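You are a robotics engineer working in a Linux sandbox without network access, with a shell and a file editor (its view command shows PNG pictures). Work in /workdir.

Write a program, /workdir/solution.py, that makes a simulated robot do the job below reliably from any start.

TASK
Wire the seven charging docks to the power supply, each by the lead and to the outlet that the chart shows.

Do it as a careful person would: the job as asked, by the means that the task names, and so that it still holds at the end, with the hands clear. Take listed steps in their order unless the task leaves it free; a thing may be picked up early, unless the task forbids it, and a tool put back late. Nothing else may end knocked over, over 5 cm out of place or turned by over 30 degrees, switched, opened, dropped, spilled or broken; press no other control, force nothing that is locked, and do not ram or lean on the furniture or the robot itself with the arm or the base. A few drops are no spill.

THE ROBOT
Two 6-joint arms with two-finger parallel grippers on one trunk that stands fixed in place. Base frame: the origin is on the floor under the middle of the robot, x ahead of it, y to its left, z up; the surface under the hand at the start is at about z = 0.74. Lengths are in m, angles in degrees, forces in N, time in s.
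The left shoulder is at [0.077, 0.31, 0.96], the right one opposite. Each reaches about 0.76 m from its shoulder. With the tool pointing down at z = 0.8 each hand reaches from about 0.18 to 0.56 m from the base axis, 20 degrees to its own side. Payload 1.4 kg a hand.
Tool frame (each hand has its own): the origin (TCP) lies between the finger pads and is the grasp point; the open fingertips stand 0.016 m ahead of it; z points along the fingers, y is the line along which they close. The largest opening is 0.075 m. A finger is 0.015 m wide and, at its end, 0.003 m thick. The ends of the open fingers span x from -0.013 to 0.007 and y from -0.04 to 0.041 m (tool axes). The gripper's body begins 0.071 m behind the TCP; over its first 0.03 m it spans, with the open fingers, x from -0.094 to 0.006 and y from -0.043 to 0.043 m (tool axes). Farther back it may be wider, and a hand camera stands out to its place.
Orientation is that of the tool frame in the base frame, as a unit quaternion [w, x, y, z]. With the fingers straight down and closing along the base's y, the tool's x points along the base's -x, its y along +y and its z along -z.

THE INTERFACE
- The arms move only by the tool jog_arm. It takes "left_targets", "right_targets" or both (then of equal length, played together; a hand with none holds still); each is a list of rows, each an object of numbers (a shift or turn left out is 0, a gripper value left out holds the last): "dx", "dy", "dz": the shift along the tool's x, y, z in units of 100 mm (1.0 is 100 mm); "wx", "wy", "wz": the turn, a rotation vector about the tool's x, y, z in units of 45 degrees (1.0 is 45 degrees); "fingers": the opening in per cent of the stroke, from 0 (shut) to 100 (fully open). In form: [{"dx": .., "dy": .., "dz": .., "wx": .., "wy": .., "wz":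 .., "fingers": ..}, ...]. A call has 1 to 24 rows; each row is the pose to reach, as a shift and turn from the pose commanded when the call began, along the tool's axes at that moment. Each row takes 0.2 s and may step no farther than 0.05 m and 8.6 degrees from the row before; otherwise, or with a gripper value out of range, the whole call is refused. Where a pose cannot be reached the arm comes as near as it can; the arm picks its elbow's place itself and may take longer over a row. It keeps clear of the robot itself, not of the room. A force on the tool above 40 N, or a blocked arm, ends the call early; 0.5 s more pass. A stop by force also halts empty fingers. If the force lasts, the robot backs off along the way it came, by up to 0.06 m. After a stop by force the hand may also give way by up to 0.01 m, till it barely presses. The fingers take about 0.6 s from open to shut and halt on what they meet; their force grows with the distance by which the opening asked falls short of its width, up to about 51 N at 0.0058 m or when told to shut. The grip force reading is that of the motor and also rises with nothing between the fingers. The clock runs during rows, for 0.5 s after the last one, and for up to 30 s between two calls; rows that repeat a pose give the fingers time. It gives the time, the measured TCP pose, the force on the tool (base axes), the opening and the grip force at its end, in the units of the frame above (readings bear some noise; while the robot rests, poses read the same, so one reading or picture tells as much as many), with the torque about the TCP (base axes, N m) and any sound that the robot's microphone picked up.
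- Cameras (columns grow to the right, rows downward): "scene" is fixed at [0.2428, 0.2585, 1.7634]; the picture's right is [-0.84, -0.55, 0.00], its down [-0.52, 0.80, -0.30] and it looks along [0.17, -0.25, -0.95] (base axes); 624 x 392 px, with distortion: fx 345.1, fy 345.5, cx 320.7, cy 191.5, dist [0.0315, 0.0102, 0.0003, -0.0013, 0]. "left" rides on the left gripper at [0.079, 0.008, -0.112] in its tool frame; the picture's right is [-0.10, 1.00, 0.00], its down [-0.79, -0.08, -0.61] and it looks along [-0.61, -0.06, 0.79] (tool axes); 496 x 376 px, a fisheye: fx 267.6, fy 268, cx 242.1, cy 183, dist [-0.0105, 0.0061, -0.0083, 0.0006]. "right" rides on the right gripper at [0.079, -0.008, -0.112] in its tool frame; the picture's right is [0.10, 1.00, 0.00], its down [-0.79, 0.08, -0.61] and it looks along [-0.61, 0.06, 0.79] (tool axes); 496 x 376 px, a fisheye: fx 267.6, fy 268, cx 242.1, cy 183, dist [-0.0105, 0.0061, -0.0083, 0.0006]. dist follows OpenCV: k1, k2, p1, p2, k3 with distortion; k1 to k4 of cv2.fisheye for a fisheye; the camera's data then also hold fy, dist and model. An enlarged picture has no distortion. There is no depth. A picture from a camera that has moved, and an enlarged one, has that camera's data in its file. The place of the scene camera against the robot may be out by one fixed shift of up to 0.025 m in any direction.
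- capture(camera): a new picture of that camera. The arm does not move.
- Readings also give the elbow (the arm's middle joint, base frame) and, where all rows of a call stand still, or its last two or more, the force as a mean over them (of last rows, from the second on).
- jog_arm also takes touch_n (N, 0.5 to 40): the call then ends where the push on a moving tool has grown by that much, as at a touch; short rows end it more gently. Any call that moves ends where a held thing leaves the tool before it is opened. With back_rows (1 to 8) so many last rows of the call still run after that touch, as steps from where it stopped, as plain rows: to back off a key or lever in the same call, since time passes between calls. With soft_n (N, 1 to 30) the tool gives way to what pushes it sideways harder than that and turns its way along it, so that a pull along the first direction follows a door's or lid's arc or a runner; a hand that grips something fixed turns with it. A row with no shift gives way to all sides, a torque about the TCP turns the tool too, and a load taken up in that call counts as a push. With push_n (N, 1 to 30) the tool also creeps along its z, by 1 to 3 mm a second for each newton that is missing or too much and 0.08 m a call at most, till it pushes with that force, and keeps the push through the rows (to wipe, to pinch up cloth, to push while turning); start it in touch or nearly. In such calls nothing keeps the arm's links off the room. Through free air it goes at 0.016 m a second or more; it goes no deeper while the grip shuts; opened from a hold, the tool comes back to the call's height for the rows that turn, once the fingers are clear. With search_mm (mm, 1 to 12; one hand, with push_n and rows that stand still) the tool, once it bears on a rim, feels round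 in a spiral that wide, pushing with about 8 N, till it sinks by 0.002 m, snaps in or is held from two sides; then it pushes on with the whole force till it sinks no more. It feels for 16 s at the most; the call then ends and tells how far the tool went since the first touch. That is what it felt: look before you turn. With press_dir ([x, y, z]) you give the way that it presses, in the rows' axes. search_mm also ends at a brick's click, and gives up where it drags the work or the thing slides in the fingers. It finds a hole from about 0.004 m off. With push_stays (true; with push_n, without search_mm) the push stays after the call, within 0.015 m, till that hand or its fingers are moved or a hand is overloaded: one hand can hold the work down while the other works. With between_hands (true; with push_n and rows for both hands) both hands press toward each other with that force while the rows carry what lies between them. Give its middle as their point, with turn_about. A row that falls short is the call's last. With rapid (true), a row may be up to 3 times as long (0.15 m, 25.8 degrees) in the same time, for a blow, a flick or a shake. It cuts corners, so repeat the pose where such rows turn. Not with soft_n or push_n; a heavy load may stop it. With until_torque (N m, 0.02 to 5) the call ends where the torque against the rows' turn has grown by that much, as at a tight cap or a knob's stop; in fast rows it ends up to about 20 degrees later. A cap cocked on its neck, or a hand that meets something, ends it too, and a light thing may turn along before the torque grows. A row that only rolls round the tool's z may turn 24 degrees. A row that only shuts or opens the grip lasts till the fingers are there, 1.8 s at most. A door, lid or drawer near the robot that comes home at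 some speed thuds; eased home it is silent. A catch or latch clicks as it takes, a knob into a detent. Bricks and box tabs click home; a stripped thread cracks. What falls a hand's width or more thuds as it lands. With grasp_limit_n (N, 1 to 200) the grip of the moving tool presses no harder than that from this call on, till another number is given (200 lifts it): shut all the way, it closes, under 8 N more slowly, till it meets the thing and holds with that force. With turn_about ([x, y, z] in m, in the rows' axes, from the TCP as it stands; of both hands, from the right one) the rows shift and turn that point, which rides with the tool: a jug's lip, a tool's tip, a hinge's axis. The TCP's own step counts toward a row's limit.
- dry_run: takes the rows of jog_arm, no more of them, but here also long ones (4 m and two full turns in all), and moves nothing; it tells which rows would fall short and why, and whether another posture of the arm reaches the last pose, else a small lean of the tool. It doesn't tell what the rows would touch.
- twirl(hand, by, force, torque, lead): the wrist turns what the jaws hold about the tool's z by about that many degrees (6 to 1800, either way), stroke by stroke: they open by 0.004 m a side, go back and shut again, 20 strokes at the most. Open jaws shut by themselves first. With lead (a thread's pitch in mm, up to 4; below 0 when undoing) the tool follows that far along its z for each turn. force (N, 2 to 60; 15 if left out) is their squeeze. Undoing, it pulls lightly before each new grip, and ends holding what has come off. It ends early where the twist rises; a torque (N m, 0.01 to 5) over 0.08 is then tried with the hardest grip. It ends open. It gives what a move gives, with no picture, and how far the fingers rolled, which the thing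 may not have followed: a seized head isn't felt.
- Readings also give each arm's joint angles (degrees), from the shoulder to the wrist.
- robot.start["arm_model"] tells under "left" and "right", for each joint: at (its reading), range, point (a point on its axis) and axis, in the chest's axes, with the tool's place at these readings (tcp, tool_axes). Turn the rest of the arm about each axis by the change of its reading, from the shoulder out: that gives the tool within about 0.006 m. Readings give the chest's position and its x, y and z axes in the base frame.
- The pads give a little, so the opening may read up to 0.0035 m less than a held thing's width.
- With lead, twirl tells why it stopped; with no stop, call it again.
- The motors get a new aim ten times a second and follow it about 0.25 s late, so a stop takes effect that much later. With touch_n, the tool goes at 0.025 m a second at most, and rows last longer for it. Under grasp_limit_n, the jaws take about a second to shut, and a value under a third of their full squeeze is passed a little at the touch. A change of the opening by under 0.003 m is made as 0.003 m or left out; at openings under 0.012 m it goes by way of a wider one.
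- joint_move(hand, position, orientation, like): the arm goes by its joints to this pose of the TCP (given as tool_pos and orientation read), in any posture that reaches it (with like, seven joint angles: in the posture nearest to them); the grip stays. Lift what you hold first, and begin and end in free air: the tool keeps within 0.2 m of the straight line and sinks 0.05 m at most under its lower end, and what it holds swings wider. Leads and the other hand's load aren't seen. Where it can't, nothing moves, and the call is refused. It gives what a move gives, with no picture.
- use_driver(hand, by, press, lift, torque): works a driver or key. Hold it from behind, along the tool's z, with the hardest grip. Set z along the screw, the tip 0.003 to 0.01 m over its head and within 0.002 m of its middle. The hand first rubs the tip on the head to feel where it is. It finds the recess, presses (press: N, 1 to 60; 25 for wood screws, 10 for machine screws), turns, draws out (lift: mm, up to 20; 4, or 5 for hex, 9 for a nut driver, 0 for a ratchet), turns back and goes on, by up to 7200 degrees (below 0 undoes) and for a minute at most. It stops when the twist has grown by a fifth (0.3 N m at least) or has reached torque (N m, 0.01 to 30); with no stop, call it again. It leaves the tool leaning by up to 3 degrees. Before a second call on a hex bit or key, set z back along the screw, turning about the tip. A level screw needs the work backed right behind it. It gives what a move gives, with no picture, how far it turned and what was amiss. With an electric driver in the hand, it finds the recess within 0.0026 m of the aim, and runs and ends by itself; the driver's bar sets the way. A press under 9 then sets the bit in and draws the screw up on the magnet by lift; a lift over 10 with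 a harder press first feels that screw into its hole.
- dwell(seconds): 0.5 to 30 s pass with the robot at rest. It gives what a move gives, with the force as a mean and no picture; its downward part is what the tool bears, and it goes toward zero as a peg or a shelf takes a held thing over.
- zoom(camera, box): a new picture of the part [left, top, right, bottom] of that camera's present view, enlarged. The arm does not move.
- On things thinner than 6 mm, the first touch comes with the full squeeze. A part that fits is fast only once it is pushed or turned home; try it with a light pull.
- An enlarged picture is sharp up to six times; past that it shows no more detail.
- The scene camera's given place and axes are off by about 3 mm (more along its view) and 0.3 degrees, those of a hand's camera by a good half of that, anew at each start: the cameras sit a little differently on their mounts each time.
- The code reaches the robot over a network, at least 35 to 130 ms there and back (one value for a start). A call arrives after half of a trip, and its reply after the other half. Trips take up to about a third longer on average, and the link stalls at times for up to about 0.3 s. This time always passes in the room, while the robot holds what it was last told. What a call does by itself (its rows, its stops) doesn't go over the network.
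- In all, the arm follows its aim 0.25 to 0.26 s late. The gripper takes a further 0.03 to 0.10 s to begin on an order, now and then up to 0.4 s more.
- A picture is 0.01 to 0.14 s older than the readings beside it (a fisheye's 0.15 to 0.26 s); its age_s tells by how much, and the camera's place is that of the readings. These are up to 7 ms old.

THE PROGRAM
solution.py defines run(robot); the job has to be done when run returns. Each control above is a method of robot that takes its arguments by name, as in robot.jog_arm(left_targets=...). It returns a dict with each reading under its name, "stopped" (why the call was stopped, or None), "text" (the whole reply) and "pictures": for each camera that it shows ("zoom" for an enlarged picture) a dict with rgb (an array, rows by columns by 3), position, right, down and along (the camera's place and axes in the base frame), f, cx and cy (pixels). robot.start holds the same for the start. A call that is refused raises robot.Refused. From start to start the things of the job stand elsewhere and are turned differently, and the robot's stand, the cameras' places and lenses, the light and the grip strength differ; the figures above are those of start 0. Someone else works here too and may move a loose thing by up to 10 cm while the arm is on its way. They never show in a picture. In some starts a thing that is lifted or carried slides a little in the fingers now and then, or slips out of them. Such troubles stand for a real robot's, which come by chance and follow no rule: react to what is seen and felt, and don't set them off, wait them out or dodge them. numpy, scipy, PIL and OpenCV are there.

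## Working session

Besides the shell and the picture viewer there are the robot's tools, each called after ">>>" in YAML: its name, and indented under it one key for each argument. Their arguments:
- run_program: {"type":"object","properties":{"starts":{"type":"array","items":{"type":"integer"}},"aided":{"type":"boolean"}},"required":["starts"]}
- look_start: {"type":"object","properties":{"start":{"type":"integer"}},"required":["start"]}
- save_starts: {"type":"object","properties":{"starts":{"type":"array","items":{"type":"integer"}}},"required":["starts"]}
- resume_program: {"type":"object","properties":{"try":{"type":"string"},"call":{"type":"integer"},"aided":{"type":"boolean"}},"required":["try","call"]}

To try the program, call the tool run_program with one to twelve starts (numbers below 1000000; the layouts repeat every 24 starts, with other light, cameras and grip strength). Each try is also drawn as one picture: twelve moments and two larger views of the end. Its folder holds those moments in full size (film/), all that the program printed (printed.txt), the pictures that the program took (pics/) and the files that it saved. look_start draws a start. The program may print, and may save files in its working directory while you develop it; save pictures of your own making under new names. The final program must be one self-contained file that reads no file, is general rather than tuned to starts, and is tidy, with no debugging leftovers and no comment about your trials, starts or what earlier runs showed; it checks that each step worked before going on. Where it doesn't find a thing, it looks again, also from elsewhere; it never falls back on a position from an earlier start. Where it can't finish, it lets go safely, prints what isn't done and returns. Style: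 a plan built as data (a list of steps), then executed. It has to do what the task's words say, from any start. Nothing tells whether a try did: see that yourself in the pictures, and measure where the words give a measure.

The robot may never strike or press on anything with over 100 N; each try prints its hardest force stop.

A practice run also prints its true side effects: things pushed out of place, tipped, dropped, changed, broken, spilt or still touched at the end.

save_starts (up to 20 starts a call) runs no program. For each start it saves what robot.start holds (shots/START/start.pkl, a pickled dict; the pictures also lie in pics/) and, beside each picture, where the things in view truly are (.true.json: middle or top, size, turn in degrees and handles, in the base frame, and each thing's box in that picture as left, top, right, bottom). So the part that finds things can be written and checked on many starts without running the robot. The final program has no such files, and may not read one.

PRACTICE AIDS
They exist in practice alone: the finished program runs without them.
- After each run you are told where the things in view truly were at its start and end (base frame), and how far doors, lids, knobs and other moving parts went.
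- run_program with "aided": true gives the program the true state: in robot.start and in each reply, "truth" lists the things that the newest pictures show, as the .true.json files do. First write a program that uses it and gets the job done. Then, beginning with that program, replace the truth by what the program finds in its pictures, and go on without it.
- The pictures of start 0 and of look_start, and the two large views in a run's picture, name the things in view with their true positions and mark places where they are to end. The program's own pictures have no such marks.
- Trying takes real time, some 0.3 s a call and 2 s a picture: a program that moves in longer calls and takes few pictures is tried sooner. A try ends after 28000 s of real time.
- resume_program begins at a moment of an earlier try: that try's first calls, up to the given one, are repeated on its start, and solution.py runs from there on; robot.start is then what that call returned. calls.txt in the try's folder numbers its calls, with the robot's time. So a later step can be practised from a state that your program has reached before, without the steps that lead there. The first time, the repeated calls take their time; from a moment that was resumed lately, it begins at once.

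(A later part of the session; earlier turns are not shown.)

```bash
cd /workdir; cat src/d_arm.py src/e_cell.py
```

```text
# ----------------------------------------------------------------------------------- the arms

JOINTS = [0, 1, 3, 4, 5, 6]  # the readings hold a third joint that does not exist
STIFFNESS = np.array([80, 80, 80, 10, 10, 10])  # of the joints, in N m per radian
SHOULDER_AND_ELBOW, WRIST = [0, 1, 2], [3, 4]
POSTURE = np.array([0, 35, 100, 25, 90, 0]) * DEG  # joint angles in the middle of the work
STROKE = 75 * MM
STAND = (0.17, 0.9)  # front and top of the robot's own stand, with a margin, in the base frame


def hand_points():
    """Points on the outside of the nearly shut fingers, the gripper's body and the camera."""
    slices = np.array(((16, -6, 6, 14), (5, -15, 6, 16), (-10, -28, 6, 19), (-30, -45, 6, 28),
                       (-55, -66, 6, 40), (-71, -94, 6, 45), (-101, -94, 6, 50)))
    slices = np.vstack([slices, (slices[1:] + slices[:-1]) / 2, (-88, 60, 95, 30), (-125, 60, 110, 30)])
    return np.array([(x, side * half, z) for z, front, back, half in slices
                     for x in np.linspace(front, back, 4) for side in np.linspace(-1, 1, 5)]) * MM


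HAND = hand_points()
WRIST_MOTORS = np.array([(0, y, z) for y in (-68, 68) for z in (-130, -230)]) * MM


class Arm:
    """One arm with its camera. It moves to true poses in the station frame.

    The true pose is base @ chain(joints + offsets), with the base, the joints' offsets and the
    camera's mount learned from every picture that shows the station.
    """

    def __init__(self, robot, name):
        self.robot, self.name = robot, name
        self.side = 1 if name == "left" else -1
        start = robot.start
        model = start["arm_model"][name]
        chest = pose(squared_up(np.array(start["chest axes"]).T), start["chest position"])
        self.zero = np.array(model["at"])[JOINTS] * DEG
        self.limits = np.array(model["range"])[JOINTS].T * DEG
        self.pivots = apply(chest, np.array(model["point"])[JOINTS])
        self.axes = unit(np.array(model["axis"])[JOINTS] @ chest[:3, :3].T)
        self.home = chest @ pose(squared_up(np.array(model["tool_axes"]).T), model["tcp"])
        self.errors = np.zeros(18)
        self.sightings = []
        self.friction = np.array([0.42, 1.15, 1.0, 0.92, 0.62, 0.55]) * DEG
        self.bias = np.zeros(6)  # how far the command leads a joint in the middle of its friction
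        self.strain = 0.0  # how far a load has bent the wrist in the last move
        self.command = None  # the commanded pose, where it is known
        self.partner = self
        self.sounds = ""
        self.read(start)
        self.lens = start["pictures"][name]
        self.mount = np.linalg.inv(self.chain(self.joints)[0]) @ camera_pose(self.lens)

    # Kinematics.

    def chain(self, joints):
        """The tool's pose in the base frame at these joint angles, and its Jacobian."""
        T, axes, pivots = np.eye(4), [], []
        for axis, pivot, angle in zip(self.axes, self.pivots, joints - self.zero):
            axes.append(T[:3, :3] @ axis)
            pivots.append(apply(T, pivot))
            R = turn(axis * angle)
            T = T @ pose(R, pivot - R @ pivot)
        T = T @ self.home
        return T, np.vstack([np.cross(axes, T[:3, 3] - np.array(pivots)).T, np.transpose(axes)])

    def solve(self, T, joints):
        """The joint angles for a pose in the base frame, and whether they reach it."""
        for _ in range(30):
            reached, jacobian = self.chain(joints)
            error = difference(T, reached)
            if np.abs(error).max() < 1e-5:
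                return joints, True
            step = np.linalg.solve(jacobian.T @ jacobian + 1e-5 * np.eye(6), jacobian.T @ error)
            joints = np.clip(joints + step * min(1, 0.5 / np.abs(step).max()), *self.limits)
        return joints, False

    def true_poses(self, joints, errors):
        """The true poses of the tool and of the camera."""
        tool = pose(turn(errors[3:6]), errors[:3]) @ self.chain(joints + errors[6:12])[0]
        return tool, tool @ pose(turn(errors[15:]), errors[12:15]) @ self.mount

    @property
    def base(self):
        return pose(turn(self.errors[3:6]), self.errors[:3])

    @property
    def tool(self):
        return self.true_poses(self.joints, self.errors)[0]

    @property
    def camera(self):
        return self.true_poses(self.joints, self.errors)[1]

    def joints_for(self, T, near=POSTURE):
        """The joint angles for a true pose, and whether they reach it."""
        offsets = self.errors[6:12]
        joints, reached = self.solve(np.linalg.inv(self.base) @ T, near + offsets)
        return (joints - offsets, reached) if reached or near is POSTURE else self.joints_for(T)

    def slope(self, joints, point):
        """How a point of the tool moves in the station frame with each joint."""
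        T, jacobian = self.chain(joints + self.errors[6:12])
        return self.base[:3, :3] @ (jacobian[:3] + np.cross(jacobian[3:].T, T[:3, :3] @ point).T)

    def reaches(self, T, elbow=45 * DEG):
        """Whether a true pose leaves the elbow this bent, and room to the limits, robot and bench."""
        _, side, level = apply(T, np.vstack([HAND, WRIST_MOTORS])).T
        if np.any((side < BENCH[0]) | ((side > BENCH[1]) & (level < BENCH[2]))):
            return False
        joints, reached = self.joints_for(T)
        low, high = self.limits + np.array([[3, 72, 3, 3, 3, 3], [-3, -3, -14, -2, -3, -3]]) * DEG
        x, _, z = apply(self.chain(joints)[0], HAND).T
        return bool(reached and joints[2] > elbow and np.all((low < joints) & (joints < high))
                    and np.all((x > STAND[0]) | (z > STAND[1])))

    # Readings and calibration.

    def read(self, reply):
        w, x, y, z = reply[f"{self.name}_orientation"]
        T = pose(Rotation.from_quat([x, y, z, w]).as_matrix(), reply[f"{self.name}_tool_pos"])
        self.angles = reply[f"{self.name}_joint angles"]
        self.joints = self.solve(T, np.array(self.angles)[JOINTS] * DEG)[0]
        self.width = reply[f"{self.name}_width"]
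        self.sounds += str(reply.get("heard", ""))

    def learn(self, camera, information):
        """Takes in one more true camera pose, measured at the present joint angles."""
        floor = np.diag(np.r_[[0.4 * MM] * 3, [0.13 * DEG] * 3] ** 2)
        spread = np.linalg.inv(information + np.diag([1e2] * 3 + [1e1] * 3)) + floor
        self.sightings.append((self.joints, camera, np.linalg.cholesky(np.linalg.inv(spread)).T))
        scale = np.r_[[1.0] * 3, 1 * DEG, 1 * DEG, 20 * DEG, 0.2 * DEG, [0.8 * DEG] * 2,
                      [3 * DEG] * 3, [1.5 * MM] * 3, [0.2 * DEG] * 3]

        def misfit(errors):
            return np.array([weight @ difference(seen, self.true_poses(joints, errors)[1])
                             for joints, seen, weight in self.sightings])

        for _ in range(3 if len(self.sightings) < 4 else 1):
            miss = misfit(self.errors)
            slope = np.array([(misfit(self.errors + 1e-6 * e) - miss).ravel() for e in np.eye(18)]).T / 1e-6
            size = np.linalg.norm(miss, axis=1)
            weight = np.repeat(1 / (1 + (size / (8 + 2 * np.median(size))) ** 2), 6)
            if len(self.sightings) < 8:
                weight[:] = 1
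            normal = slope.T @ (slope * weight[:, None]) + np.diag(scale ** -2)
            pull = slope.T @ (weight * miss.ravel()) + self.errors / scale ** 2
            self.errors = self.errors - np.linalg.solve(normal, pull)

    def look(self, points=None, box=None):
        """An enlarged picture round these points of the station frame, or of this box."""
        if box is None:
            local = apply(np.linalg.inv(self.camera), points)
            radial = np.maximum(np.hypot(local[:, 0], local[:, 1]), 1e-9)
            bent = np.arctan2(radial, local[:, 2]) / radial * self.lens["f"]
            pixels = local[:, :2] * bent[:, None] + (self.lens["cx"], self.lens["cy"])
            size = np.array(self.lens["rgb"].shape[1::-1])
            low, high = (np.clip(corner, 0, size) for corner in (pixels.min(axis=0), pixels.max(axis=0)))
            half = np.maximum((high - low) / 2, 40)
            middle = np.clip((low + high) / 2, half, size - half)
            box = np.r_[middle - half, middle + half]
        picture = self.robot.zoom(camera=self.name, box=[int(round(side)) for side in box])["pictures"]["zoom"]
        self.joints = self.solve(camera_pose(picture) @ np.linalg.inv(self.mount), self.joints)[0]
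        return View(picture, self.camera)

    # Motion.

    def settle(self):
        """Commands the pose that the arm is in. Returns whether the robot took that."""
        self.command = self.chain(self.joints)[0]
        x, y, z, w = Rotation.from_matrix(self.command[:3, :3]).as_quat().tolist()
        try:
            self.read(self.robot.joint_move(hand=self.name, position=self.command[:3, 3].tolist(),
                                            orientation=[w, x, y, z], like=list(self.angles)))
        except self.robot.Refused as refusal:
            say("settle refused", refusal)
            return False
        return True

    def jog(self, rows):
        """Plays rows. Returns whether they ran to the end; a stop resets both arms' commands."""
        reply = self.robot.jog_arm(**{f"{self.name}_targets": rows})
        self.read(reply)
        if reply["stopped"] or "out of reach" in reply["text"]:
            say("  stop:", reply["stopped"] or reply["text"][reply["text"].find("out of reach"):][:150])
            self.command = self.partner.command = None
            self.partner.read(reply)
            return False
        return True

    def send(self, commands, opening=None):
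        """Plays commanded poses (base frame). Returns whether they ran to the end."""
        known = self.command is not None or self.settle()
        steps, last = [], self.command
        for T in commands:
            gap = difference(T, last)
            count = int(max(np.linalg.norm(gap[:3]) / 0.045, np.linalg.norm(gap[3:]) / (8 * DEG))) + 1
            steps += [nudged(last, gap * (k + 1) / count) for k in range(count)]
            last = T
        for first in range(0, len(steps), 24):
            rows = []
            for T in steps[first:first + 24]:
                local = np.linalg.inv(self.command) @ T
                values = np.r_[local[:3, 3] / 0.1, turn_vector(local[:3, :3]) / (45 * DEG)]
                rows.append(dict(zip(("dx", "dy", "dz", "wx", "wy", "wz"), values.tolist())))
                if opening is not None:
                    rows[-1]["fingers"] = 100 * opening / STROKE
            self.command = T
            if not self.jog(rows):
                return False
        if not known:
            self.command = None
        return True

    def track(self, path, free=True, opening=None):
        """Follows a path of joint angles, leading each joint by the lag that its friction causes."""
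        commands, last, way = [], self.joints, np.zeros(6)
        for joints in path:
            moving = np.abs(joints - last) > 0.04 * DEG
            way = np.where(moving, np.sign(joints - last), way)
            last = np.where(moving, joints, last)
            commands.append(self.chain(np.clip(joints + self.bias + way * self.friction, *self.limits))[0])
        if not self.send(commands, opening):
            return False
        short = (path[-1] - self.joints) * np.abs(way)
        self.strain = np.abs(self.bias + short)[WRIST].max()
        if free:
            self.bias = np.clip(self.bias + 0.6 * np.clip(short, -1.5 * DEG, 1.5 * DEG), -4 * DEG, 4 * DEG)
            self.friction = np.clip(self.friction + 0.1 * way * np.clip(short, -0.4 * DEG, 0.25 * DEG),
                                    0.2 * DEG, 1.6 * DEG)
        return True

    def move(self, *targets, pace=30 * MM, **options):
        """Goes along straight lines through true poses, pace metres a row, and ends gently."""
        marks, lengths, last = [self.joints], [0.0], self.tool
        for target in targets:
            gap = difference(target, last)
            rows = max(np.linalg.norm(gap[:3]) / pace, np.linalg.norm(gap[3:]) / (6.5 * DEG))
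            count = int(rows) + 2
            for k in range(count):
                joints, reached = self.joints_for(nudged(last, gap * (k + 1) / count), marks[-1])
                if reached:
                    swing = np.abs(joints - marks[-1]).max() / (8 * DEG)
                    lengths.append(lengths[-1] + max(rows / count, swing, 1e-6))
                    marks.append(joints)
            last = target
        if not reached:
            raise Trouble(f"the {self.name} arm does not reach there")
        steady = np.linspace(0, lengths[-1], int(lengths[-1]) + 2)[1:]
        stops = np.r_[steady[:-1], steady[-1] - np.array([0.5, 0.2, 0.05, 0]) * steady[0]]
        path = np.array([np.interp(stops, lengths, column) for column in np.transpose(marks)]).T
        if not self.track(path, **options):
            raise Trouble(f"the {self.name} arm was stopped on its way")

    def joints_toward(self, point, goal, which, axes):
        """Joint angles that bring a point of the tool to goal along some axes, by some joints."""
        joints = self.joints.copy()
        for _ in range(3):
            error = goal - apply(self.true_poses(joints, self.errors)[0], point)
            joints[which] += np.linalg.lstsq(axes @ self.slope(joints, point)[:, which], axes @ error, rcond=None)[0]
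        return joints

    def creep(self, point, goal, free=True):
        """Takes a point of the tool a short way to goal with the wrist held still."""
        step = self.joints_toward(point, goal, SHOULDER_AND_ELBOW, np.eye(3)) - self.joints
        step[np.abs(step) < 0.06 * DEG] = 0
        self.track([self.joints + step * share for share in (0.1, 0.35, 0.65, 0.9, 1)], free)

    def trim(self, point, goal, axes, tolerance=0.6 * MM):
        """Brings a point of the tool to goal along two axes by the wrist, which moves finely."""
        for _ in range(5):
            if np.abs(axes @ (goal - apply(self.tool, point))).max() < tolerance:
                break
            step = np.clip(self.joints_toward(point, goal, WRIST, axes) - self.joints, -3 * DEG, 3 * DEG)
            step[np.abs(step) < 0.1 * DEG] = 0
            self.track([self.joints + step] * 2)

    def press(self, target, point, forces):
        """Holds a true pose while a point of the tool pushes along x with these forces in turn.

        Each joint is led by just the angle that its spring needs, so the tool does not tip.
        """
        joints = self.joints_for(target, self.joints)[0]
        lead = self.slope(joints, point)[0] / STIFFNESS
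        self.send([self.chain(joints + self.bias + lead * force)[0] for force in forces])

    def relax(self):
        """Takes all push off the joints."""
        self.bias = np.clip(self.bias, -0.3 * DEG, 0.3 * DEG)
        if self.command is not None or not self.settle():
            self.send([self.chain(self.joints)[0]] * 2)

    def grip(self, opening):
        self.jog([{"fingers": 100 * opening / STROKE}] * 2)


# ------------------------------------------------------------------- getting to know the place

TILT = 30 * DEG
WIDE = (95, 20, 395, 320)  # a part of the hand camera's picture round the fingers
# The supply, the docks on their riser and the devices in them: front, half width, top.
BLOCKS = np.array([(0, 152, 20), (70, 325, 40), (75, 305, 70), (108, 300, 160)]) * MM


def box_round(middle, reach):
    return np.asarray(middle) + np.array(list(np.ndindex(2, 2, 2))) * 2 * np.asarray(reach) - reach


def clearance(tool, plugged=()):
    """How far the hand stays from the station and the plugs in these sockets; below 0 if it hits."""
    x, y, z = apply(tool, HAND).T[:, :, None]
    gaps = [np.maximum.reduce([BLOCKS[:, 0] - x, np.abs(y) - BLOCKS[:, 1], z - BLOCKS[:, 2]]).min()]
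    for socket in plugged:
        face, side, level = SOCKETS[socket]
        gaps.append(np.maximum(face - 2 * HALF - x, np.hypot(y - side, z - level) - RADIUS).min())
    return min(gaps)


def take_bearings(arm, view):
    """Places a view by the sockets it shows and teaches the arm. Returns whether that worked."""
    prior = view.camera
    if len(arm.sightings) < 5:
        result = recognise_station(view)
    else:
        holes, result = find_holes(view), None
        slack = np.r_[[2 * MM] * 3, [0.6 * DEG] * 3]
        for tolerance in (0.025, 0.008, 0.003):
            which, pixels = pair_up(view, holes, tolerance * view.focal)
            result = fit_camera(view, HOLES[which], pixels, prior, slack) if len(which) >= 2 else None
    if result is None:
        view.camera = prior
        return False
    if len(arm.sightings) == 0:
        arm.errors[:3] = view.camera[:3, 3] - prior[:3, 3]
    arm.learn(view.camera, result[1])
    return True


def park(arm):
    """Lifts a hand out of the other one's way, beside its own shoulder."""
    rest = arm.base @ tool_pose([0.30, arm.side * 0.33, 1.0], 0)
    if np.linalg.norm(arm.tool[:3, 3] - rest[:3, 3]) > 30 * MM:
        lifted = shifted(arm.tool, UP * max(0, rest[2, 3] - 0.1 - arm.tool[2, 3]))
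        arm.move(lifted, rest, pace=45 * MM)


def calibrate(arm):
    """Finds the station and looks at it from several postures to learn the arm's errors."""
    for x, y, z in ((0.36, 0.08, 0.92), (0.36, -0.03, 0.92), (0.33, 0.2, 0.92), (0.3, 0.08, 0.95)):
        arm.move(arm.base @ tool_pose([x, arm.side * y, z], 25 * DEG), pace=45 * MM)
        if take_bearings(arm, arm.look(box=WIDE)):
            break
    else:
        raise Trouble(f"the {arm.name} hand does not find the power supply")
    for x, y, z, tilt, heading in ((-90, 0, 110, 35, -15), (-70, 60, 80, 20, 10), (-80, 150, 90, 35, -15),
                                   (-90, 200, 130, 20, -35), (-130, 120, 150, 10, 0), (-70, 90, 90, 35, 0),
                                   (-60, 20, 80, 30, 0)):
        target = tool_pose(np.array([x, arm.side * y, z]) * MM, tilt * DEG, arm.side * heading * DEG)
        if arm.reaches(target):
            arm.move(target, pace=40 * MM)
            take_bearings(arm, arm.look(box=WIDE))
    if len(arm.sightings) < 5:
        raise Trouble(f"the {arm.name} hand sees too little of the station")
```

```bash
cd /workdir; cat src/f_hand.py
```

```text
# ------------------------------------------------------------------------- handling one plug

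OPENING = 22 * MM
GRIPPED = (12 * MM, 14.4 * MM)  # the opening that is read with a plug's body alone in the fingers
EMPTY = 0.5 * MM  # an opening under this means that the fingers hold nothing
HEEL = np.array([6 * MM, 0, 16 * MM])  # the rear corner of the fingertips, in the tool frame
CARRY = 80 * MM  # the height at which a plug clears the station's sockets and the other leads
CLEAR = -135 * MM  # plugs this far back lie behind the loops of the leads that are wired
AT_REST = np.r_[4 * MM, 4 * MM, 1.5 * MM, 1e-6, 3 * DEG, 3 * DEG]  # slack of a plug seen before
IN_HAND = np.r_[4 * MM, 2 * MM, 1.5 * MM, 1e-6, 6 * DEG, 2 * DEG]  # slack of a held plug


def holding(tilt=TILT, behind=4 * MM, shallower=0.0, reverse=False):
    """The pose of a held plug in the tool frame, with the fingertips behind its middle."""
    plug = plug_pose(behind + 16 * MM * np.sin(tilt), 0, -11 * MM - shallower, np.pi * reverse)
    return np.linalg.inv(tool_pose([0, 0, 0], tilt)) @ plug


def seated(socket, short=0.0):
    """The pose of a plug in a socket, or this far short of it."""
    return pose(position=SOCKETS[socket] - [HALF + short, 0, 0])


def tool_for(plug, hold):
    return plug @ np.linalg.inv(hold)


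def is_firm(arm, hold, margin=0.0):
    """Whether the fingers have a plug's body so squarely that it cannot slip under a push."""
    along, _, height = apply(np.linalg.inv(hold), HEEL)
    return abs(along + 7.5 * MM) < 8.5 * MM - margin and height < 1 * MM - margin and 12.9 * MM < arm.width < GRIPPED[1]


def can_insert(arm, socket, hold, elbow=45 * DEG, room=7 * MM):
    tool = tool_for(seated(socket), hold)
    above = shifted(tool, [-42 * MM, 0, CARRY - SOCKETS[socket][2]])
    return clearance(tool) > room and arm.reaches(tool, elbow) and arm.reaches(above, elbow)


def backed_off(arm, tool, rise, back):
    """A pose above this one and behind it, as far as the arm has room for that."""
    forward = unit(np.cross(tool[:3, 1], UP))
    spots = [shifted(tool, UP * rise - forward * back * share) for share in (1, 0.6, 0.3, 0)]
    return next(filter(arm.reaches, spots), spots[-1])


def hover(arm, place, hold, opening):
    """Comes in from behind, under what hangs over a place, and looks at it from close by."""
    tool = tool_for(place, hold)
    arm.move(backed_off(arm, tool, 75 * MM, 40 * MM), opening=opening)
    arm.move(backed_off(arm, tool, 30 * MM, 14 * MM), pace=20 * MM)
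    return arm.look(box_round(place[:3, 3] + UP * 5 * MM, [34 * MM, 30 * MM, 17 * MM]))


def close_on(arm, place, hold):
    """Lowers the fingers the last of the way round a plug or a cable, and shuts them."""
    cradle, middle = hold[:3, 3], place[:3, 3]
    arm.move(shifted(tool_for(place, hold), UP * 12 * MM), pace=10 * MM)
    arm.trim(cradle, middle, place[:3, :2].T, 1 * MM)
    arm.creep(cradle, middle, free=False)
    short = (apply(arm.tool, cradle) - middle)[2]
    if short > 2 * MM:
        arm.creep(cradle, middle - UP * min(short, 5 * MM), free=False)
    say("down", round(short * 1000, 1), (apply(arm.tool, cradle) - middle) * 1000)
    arm.grip(0)


def grasp(arm, colour, plug, hold, sight=UP):
    """Comes down on a plug and closes on it. Returns its pose in the hand.

    The plug may lie higher than was thought, along the line of sight on which it was seen.
    """
    view = hover(arm, plug, hold, OPENING)
    x, y = plug[:2, 3]
    priors = [shifted(plug, sight / sight[2] * rise * MM) for rise in (0, 6, 12)]
    priors += [other for _, other in find_plugs(view, colour, (x - 16 * MM, x + 16 * MM, y - 16 * MM, y + 16 * MM))
               if other[:3, 0] @ plug[:3, 0] > 0.9 and abs((other[:3, 3] - plug[:3, 3]) @ plug[:3, 1]) < 9 * MM]
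    fits = [fit_plug(view, colour, prior, AT_REST, 5 * MM) for prior in priors]
    say("hover", *[show(p) + " %.2f" % a for p, a in fits])
    plug, agreement = max(fits, key=lambda fit: fit[1] - 0.01 * fit[0][2, 3] / MM - 0.01 * distance(fit[0], plug) / MM)
    if agreement < 0.4:
        raise Trouble(f"the {colour} plug is no longer where it was")
    close_on(arm, plug, hold)
    if arm.width > GRIPPED[1]:
        say("too wide", arm.width)
        arm.grip(OPENING - 2 * MM)
        arm.creep(hold[:3, 3], plug[:3, 3] + UP * 3.5 * MM, free=False)
        arm.grip(0)
    say("grip", arm.width)
    if arm.width < GRIPPED[0]:
        raise Trouble(f"the fingers missed the {colour} plug")
    slip = (np.linalg.inv(plug) @ arm.tool @ hold)[:3, 3]
    return hold @ pose(position=-slip * [1, 0, 1])


def grasp_cable(arm, colour, place, hold):
    """Comes down on a cable that lies on the table and closes on it."""
    view = hover(arm, place, hold, 17 * MM)
    own, offsets = lead_masks(view, colour)[0], np.arange(-9, 9.1, 0.5)
    shares = [share_of(view, own, place, range(-6, 7), offset + np.arange(-2.5, 3)) - 0.02 * abs(offset)
              for offset in offsets]
    say("cable", offsets[np.argmax(shares)], round(max(shares), 2))
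    if max(shares) < 0.4:
        raise Trouble(f"the {colour} cable is no longer where it was")
    close_on(arm, shifted(place, place[:3, 1] * offsets[np.argmax(shares)] * MM), hold)
    say("grip", arm.width)
    if arm.width < EMPTY:
        raise Trouble(f"the fingers missed the {colour} cable")


def check_hold(arm, colour, hold, also=()):
    """Measures how the plug sits in the fingers. Returns that and the picture."""
    view = arm.look(np.vstack([apply(arm.tool @ hold, box_round([0, 0, 0], [20 * MM, 16 * MM, 14 * MM])), *also]))
    plug, agreement = fit_plug(view, colour, arm.tool @ hold, IN_HAND, shaded=colour == "white")
    say("held", show(tool_pose([0, 0, 0], TILT) @ np.linalg.inv(arm.tool) @ plug), round(agreement, 2), "heel", apply(np.linalg.inv(plug) @ arm.tool, HEEL) * 1000, "expected", apply(np.linalg.inv(hold), HEEL) * 1000, "w", arm.width)
    if arm.width < GRIPPED[0] or agreement < 0.35:
        raise Trouble(f"the {colour} plug sits badly in the fingers")
    return np.linalg.inv(arm.tool) @ plug, view


def haul(arm, colour, *tools, pace=25 * MM):
    """Takes what the hand holds through these poses in stages, feeling for a snagged lead."""
    least = GRIPPED[0] if arm.width > GRIPPED[0] else EMPTY
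    for tool in tools:
        for stage in stages(arm.tool, tool, 70 * MM):
            before = arm.tool
            arm.move(stage, pace=pace)
            say("  haul", show(arm.tool @ holding()), "strain %.1f" % (arm.strain / DEG), arm.width)
            if arm.width < least:
                raise Trouble(f"the {colour} lead slipped out of the fingers")
            if arm.strain > 5 * DEG:
                arm.move(before, free=False)
                raise Trouble(f"the {colour} lead is snagged")


def carry(arm, colour, hold, goal, height):
    """Takes the held plug over to goal at this height."""
    rise = height - (arm.tool @ hold)[2, 3]
    lift = [backed_off(arm, arm.tool, rise, 0.3 * rise)] if rise > 12 * MM else []
    over = [tool_for(shifted(goal, UP * (height - goal[2, 3])), hold)] if height > goal[2, 3] + 8 * MM else []
    haul(arm, colour, *lift, *over, tool_for(goal, hold))


def aloft(arm, x, y, z, tilts=(30, 45, 60, 75, 90)):
    """A pose that the arm reaches at this height, as near to x and y as it can."""
    spots = (tool_pose([x + ahead * MM, y + arm.side * aside * MM, z], tilt * DEG)
             for aside in range(0, 300, 30) for ahead in (0, 20, 40) for tilt in tilts)
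    return next(filter(arm.reaches, spots), arm.tool)


def swing_over(arm, colour, y, height):
    """Takes the held plug sideways in an arc, so that its cable is lifted over the other leads."""
    rise = max(CARRY - arm.tool[2, 3], 0)
    haul(arm, colour, backed_off(arm, arm.tool, rise, 0.3 * rise), aloft(arm, -55 * MM, y, height))


def draw_out(arm, colour, landing, toward):
    """Lifts a lead by the held plug till it hangs clear of the others, and lays it on top of them.

    The plug is tipped up as it rises, so that what lies on it slides off. The other plug comes
    down near landing, and the hand ends beside that, on the side of toward.
    """
    x, y = min(arm.tool[0, 3], -80 * MM), np.clip(arm.tool[1, 3], -330 * MM, 330 * MM)
    back, side = landing
    offset = np.copysign(max(abs(toward - side) / 2, 60 * MM), toward - side)
    up = [aloft(arm, x, y, z * MM, (75, 60, 45, 90)) for z in (130, 250, 360, 460)]
    down = [aloft(arm, back + ahead * MM, side, z * MM) for ahead, z in ((30, 460), (30, 370), (-50, 260))]
    haul(arm, colour, *up, *down, aloft(arm, -110 * MM, side + offset, 130 * MM))


def withdraw(arm):
    """Lifts a hand above the leads."""
    rise = 115 * MM - arm.tool[2, 3]
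    if rise > 10 * MM:
        arm.move(backed_off(arm, arm.tool, rise, 35 * MM))


def let_go(arm):
    """Opens the fingers a little and lifts them clear."""
    arm.relax()
    arm.grip(OPENING)
    arm.move(backed_off(arm, arm.tool, 36 * MM, 9 * MM), pace=12 * MM, free=False)
    withdraw(arm)


def lay_down(arm, colour, hold, spot):
    far = np.linalg.norm(difference(spot, arm.tool @ hold)[:2]) > 80 * MM
    carry(arm, colour, hold, shifted(spot, UP * 12 * MM), 50 * MM if far else 20 * MM)
    arm.creep(hold[:3, 3], spot[:3, 3] + UP * 1 * MM, free=False)
    let_go(arm)


def tug(arm, colour, hold, spot):
    """Draws a plug by its held cable out from under what lies on it, and trails it to a spot."""
    out = shifted(arm.tool, UP * 10 * MM - (arm.tool @ hold)[:3, 0] * 35 * MM)
    end = shifted(tool_for(spot, hold), UP * 8 * MM)
    way = [out] if arm.reaches(out) and clearance(out) > 0 else []
    if abs(difference(end, (way or [arm.tool])[0])[:3] @ spot[:3, 1]) > 25 * MM:
        way.append(shifted(end, UP * 25 * MM + spot[:3, 0] * 45 * MM))
    haul(arm, colour, *way, end, pace=15 * MM)
    let_go(arm)


def push(arm, hold, mouth, depth, forces):
    """Pushes the held plug along the socket's axis. Returns how far its tip is from the mouth."""
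    tip = apply(hold, TIP)
    arm.press(tool_for(pose(position=mouth - TIP + [depth, 0, 0]), hold), tip, forces)
    say("  push", forces, (apply(arm.tool, tip) - mouth) * 1000, arm.width, arm.sounds)
    return apply(arm.tool, tip) - mouth


def push_home(arm, hold, mouth):
    """Pushes ever harder while the plug stays on the socket's axis. Returns whether it went in."""
    def is_straight(off):
        return np.abs(off[1:]).max() < 5 * MM and is_firm(arm, hold)

    arm.sounds = ""
    for depth, forces, deepest in ((8, (4, 4), 14), (10, (8, 11, 11), 18), (11, (11, 15, 18, 20, 20), 20),
                                   (12, (12, 18, 23, 26, 26), 22)):
        off = push(arm, hold, mouth, depth * MM, forces)
        if "snap" in arm.sounds:
            return True
        if off[0] > deepest * MM or not is_straight(off):
            break
    off = push(arm, hold, mouth, -10 * MM, (0, 0))
    if off[0] > 0 and is_straight(off):
        push(arm, hold, mouth, 12 * MM, (10, 18, 24, 28, 31, 31))
        return True
    return False


def insert(arm, colour, socket, hold):
    """Lines the held plug up with the socket by sight and pushes it in till it snaps."""
    mouth, across = SOCKETS[socket], np.eye(3)[1:]

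    def line_up():
        arm.move(tool_for(seated(socket, 32 * MM), hold), tool_for(seated(socket, 22 * MM), hold), pace=8 * MM)

    def measure():
        measured, view = check_hold(arm, colour, hold, box_round(mouth, [0, 10 * MM, 10 * MM]))
        if not (is_firm(arm, measured) and can_insert(arm, socket, measured, 33 * DEG, 2 * MM)):
            raise Trouble(f"the {colour} plug has shifted in the fingers")
        return measured, view

    carry(arm, colour, hold, seated(socket, 42 * MM), CARRY)
    line_up()
    take_bearings(arm, arm.look(box=WIDE))
    for aside in np.array([(0, 0, 0), (0, 0, -1.5), (0, 0, 1.5), (0, 2, 0), (0, -2, 0)]) * MM:
        hold, view = measure()
        if np.linalg.norm(difference(arm.tool @ hold, seated(socket))[4:]) > 2.5 * DEG:
            line_up()
            hold, view = measure()
        pixel = find_socket(view, mouth)
        goal = (mouth if pixel is None else view.on_plane(pixel, 0, mouth[0])) + aside
        tip = apply(hold, TIP)
        say("socket", pixel is not None, (goal - mouth) * 1000, "tip", (apply(arm.tool, tip) - goal) * 1000, "bias", arm.bias / DEG, "elbow %d" % (arm.joints[2] / DEG))
        arm.trim(tip, goal, across, 1.5 * MM)
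        arm.creep(tip, goal - [3 * MM, 0, 0])
        arm.trim(tip, goal, across)
        say("near", (apply(arm.tool, tip) - goal) * 1000)
        if np.abs(across @ (apply(arm.tool, tip) - goal)).max() < 2 * MM:
            arm.creep(tip, goal + [7 * MM, 0, 0], free=False)
            say("poke", (apply(arm.tool, tip) - goal) * 1000)
            if push_home(arm, hold, goal):
                return
        line_up()
    raise Trouble(f"the {colour} plug does not go into {socket}")


def free_hand(arm):
    """Lays down whatever a hand holds after a step went wrong, and lifts it."""
    x, y, z = arm.tool[:3, 3]
    if EMPTY < arm.width < 16 * MM and z > 5 * MM:
        spots = [tool_pose([min(x, back), y, TABLE + 23 * MM], tilt) for back in (CLEAR, -90 * MM) for tilt in (TILT, 0)]
        down = next(filter(arm.reaches, spots), spots[2])
        with contextlib.suppress(Trouble):
            arm.move(shifted(arm.tool, [down[0, 3] - x, 0, 0]), down, pace=15 * MM, free=False)
    with contextlib.suppress(Trouble):
        if arm.width < OPENING - 1 * MM or z < 20 * MM:
            let_go(arm)
        withdraw(arm)
```

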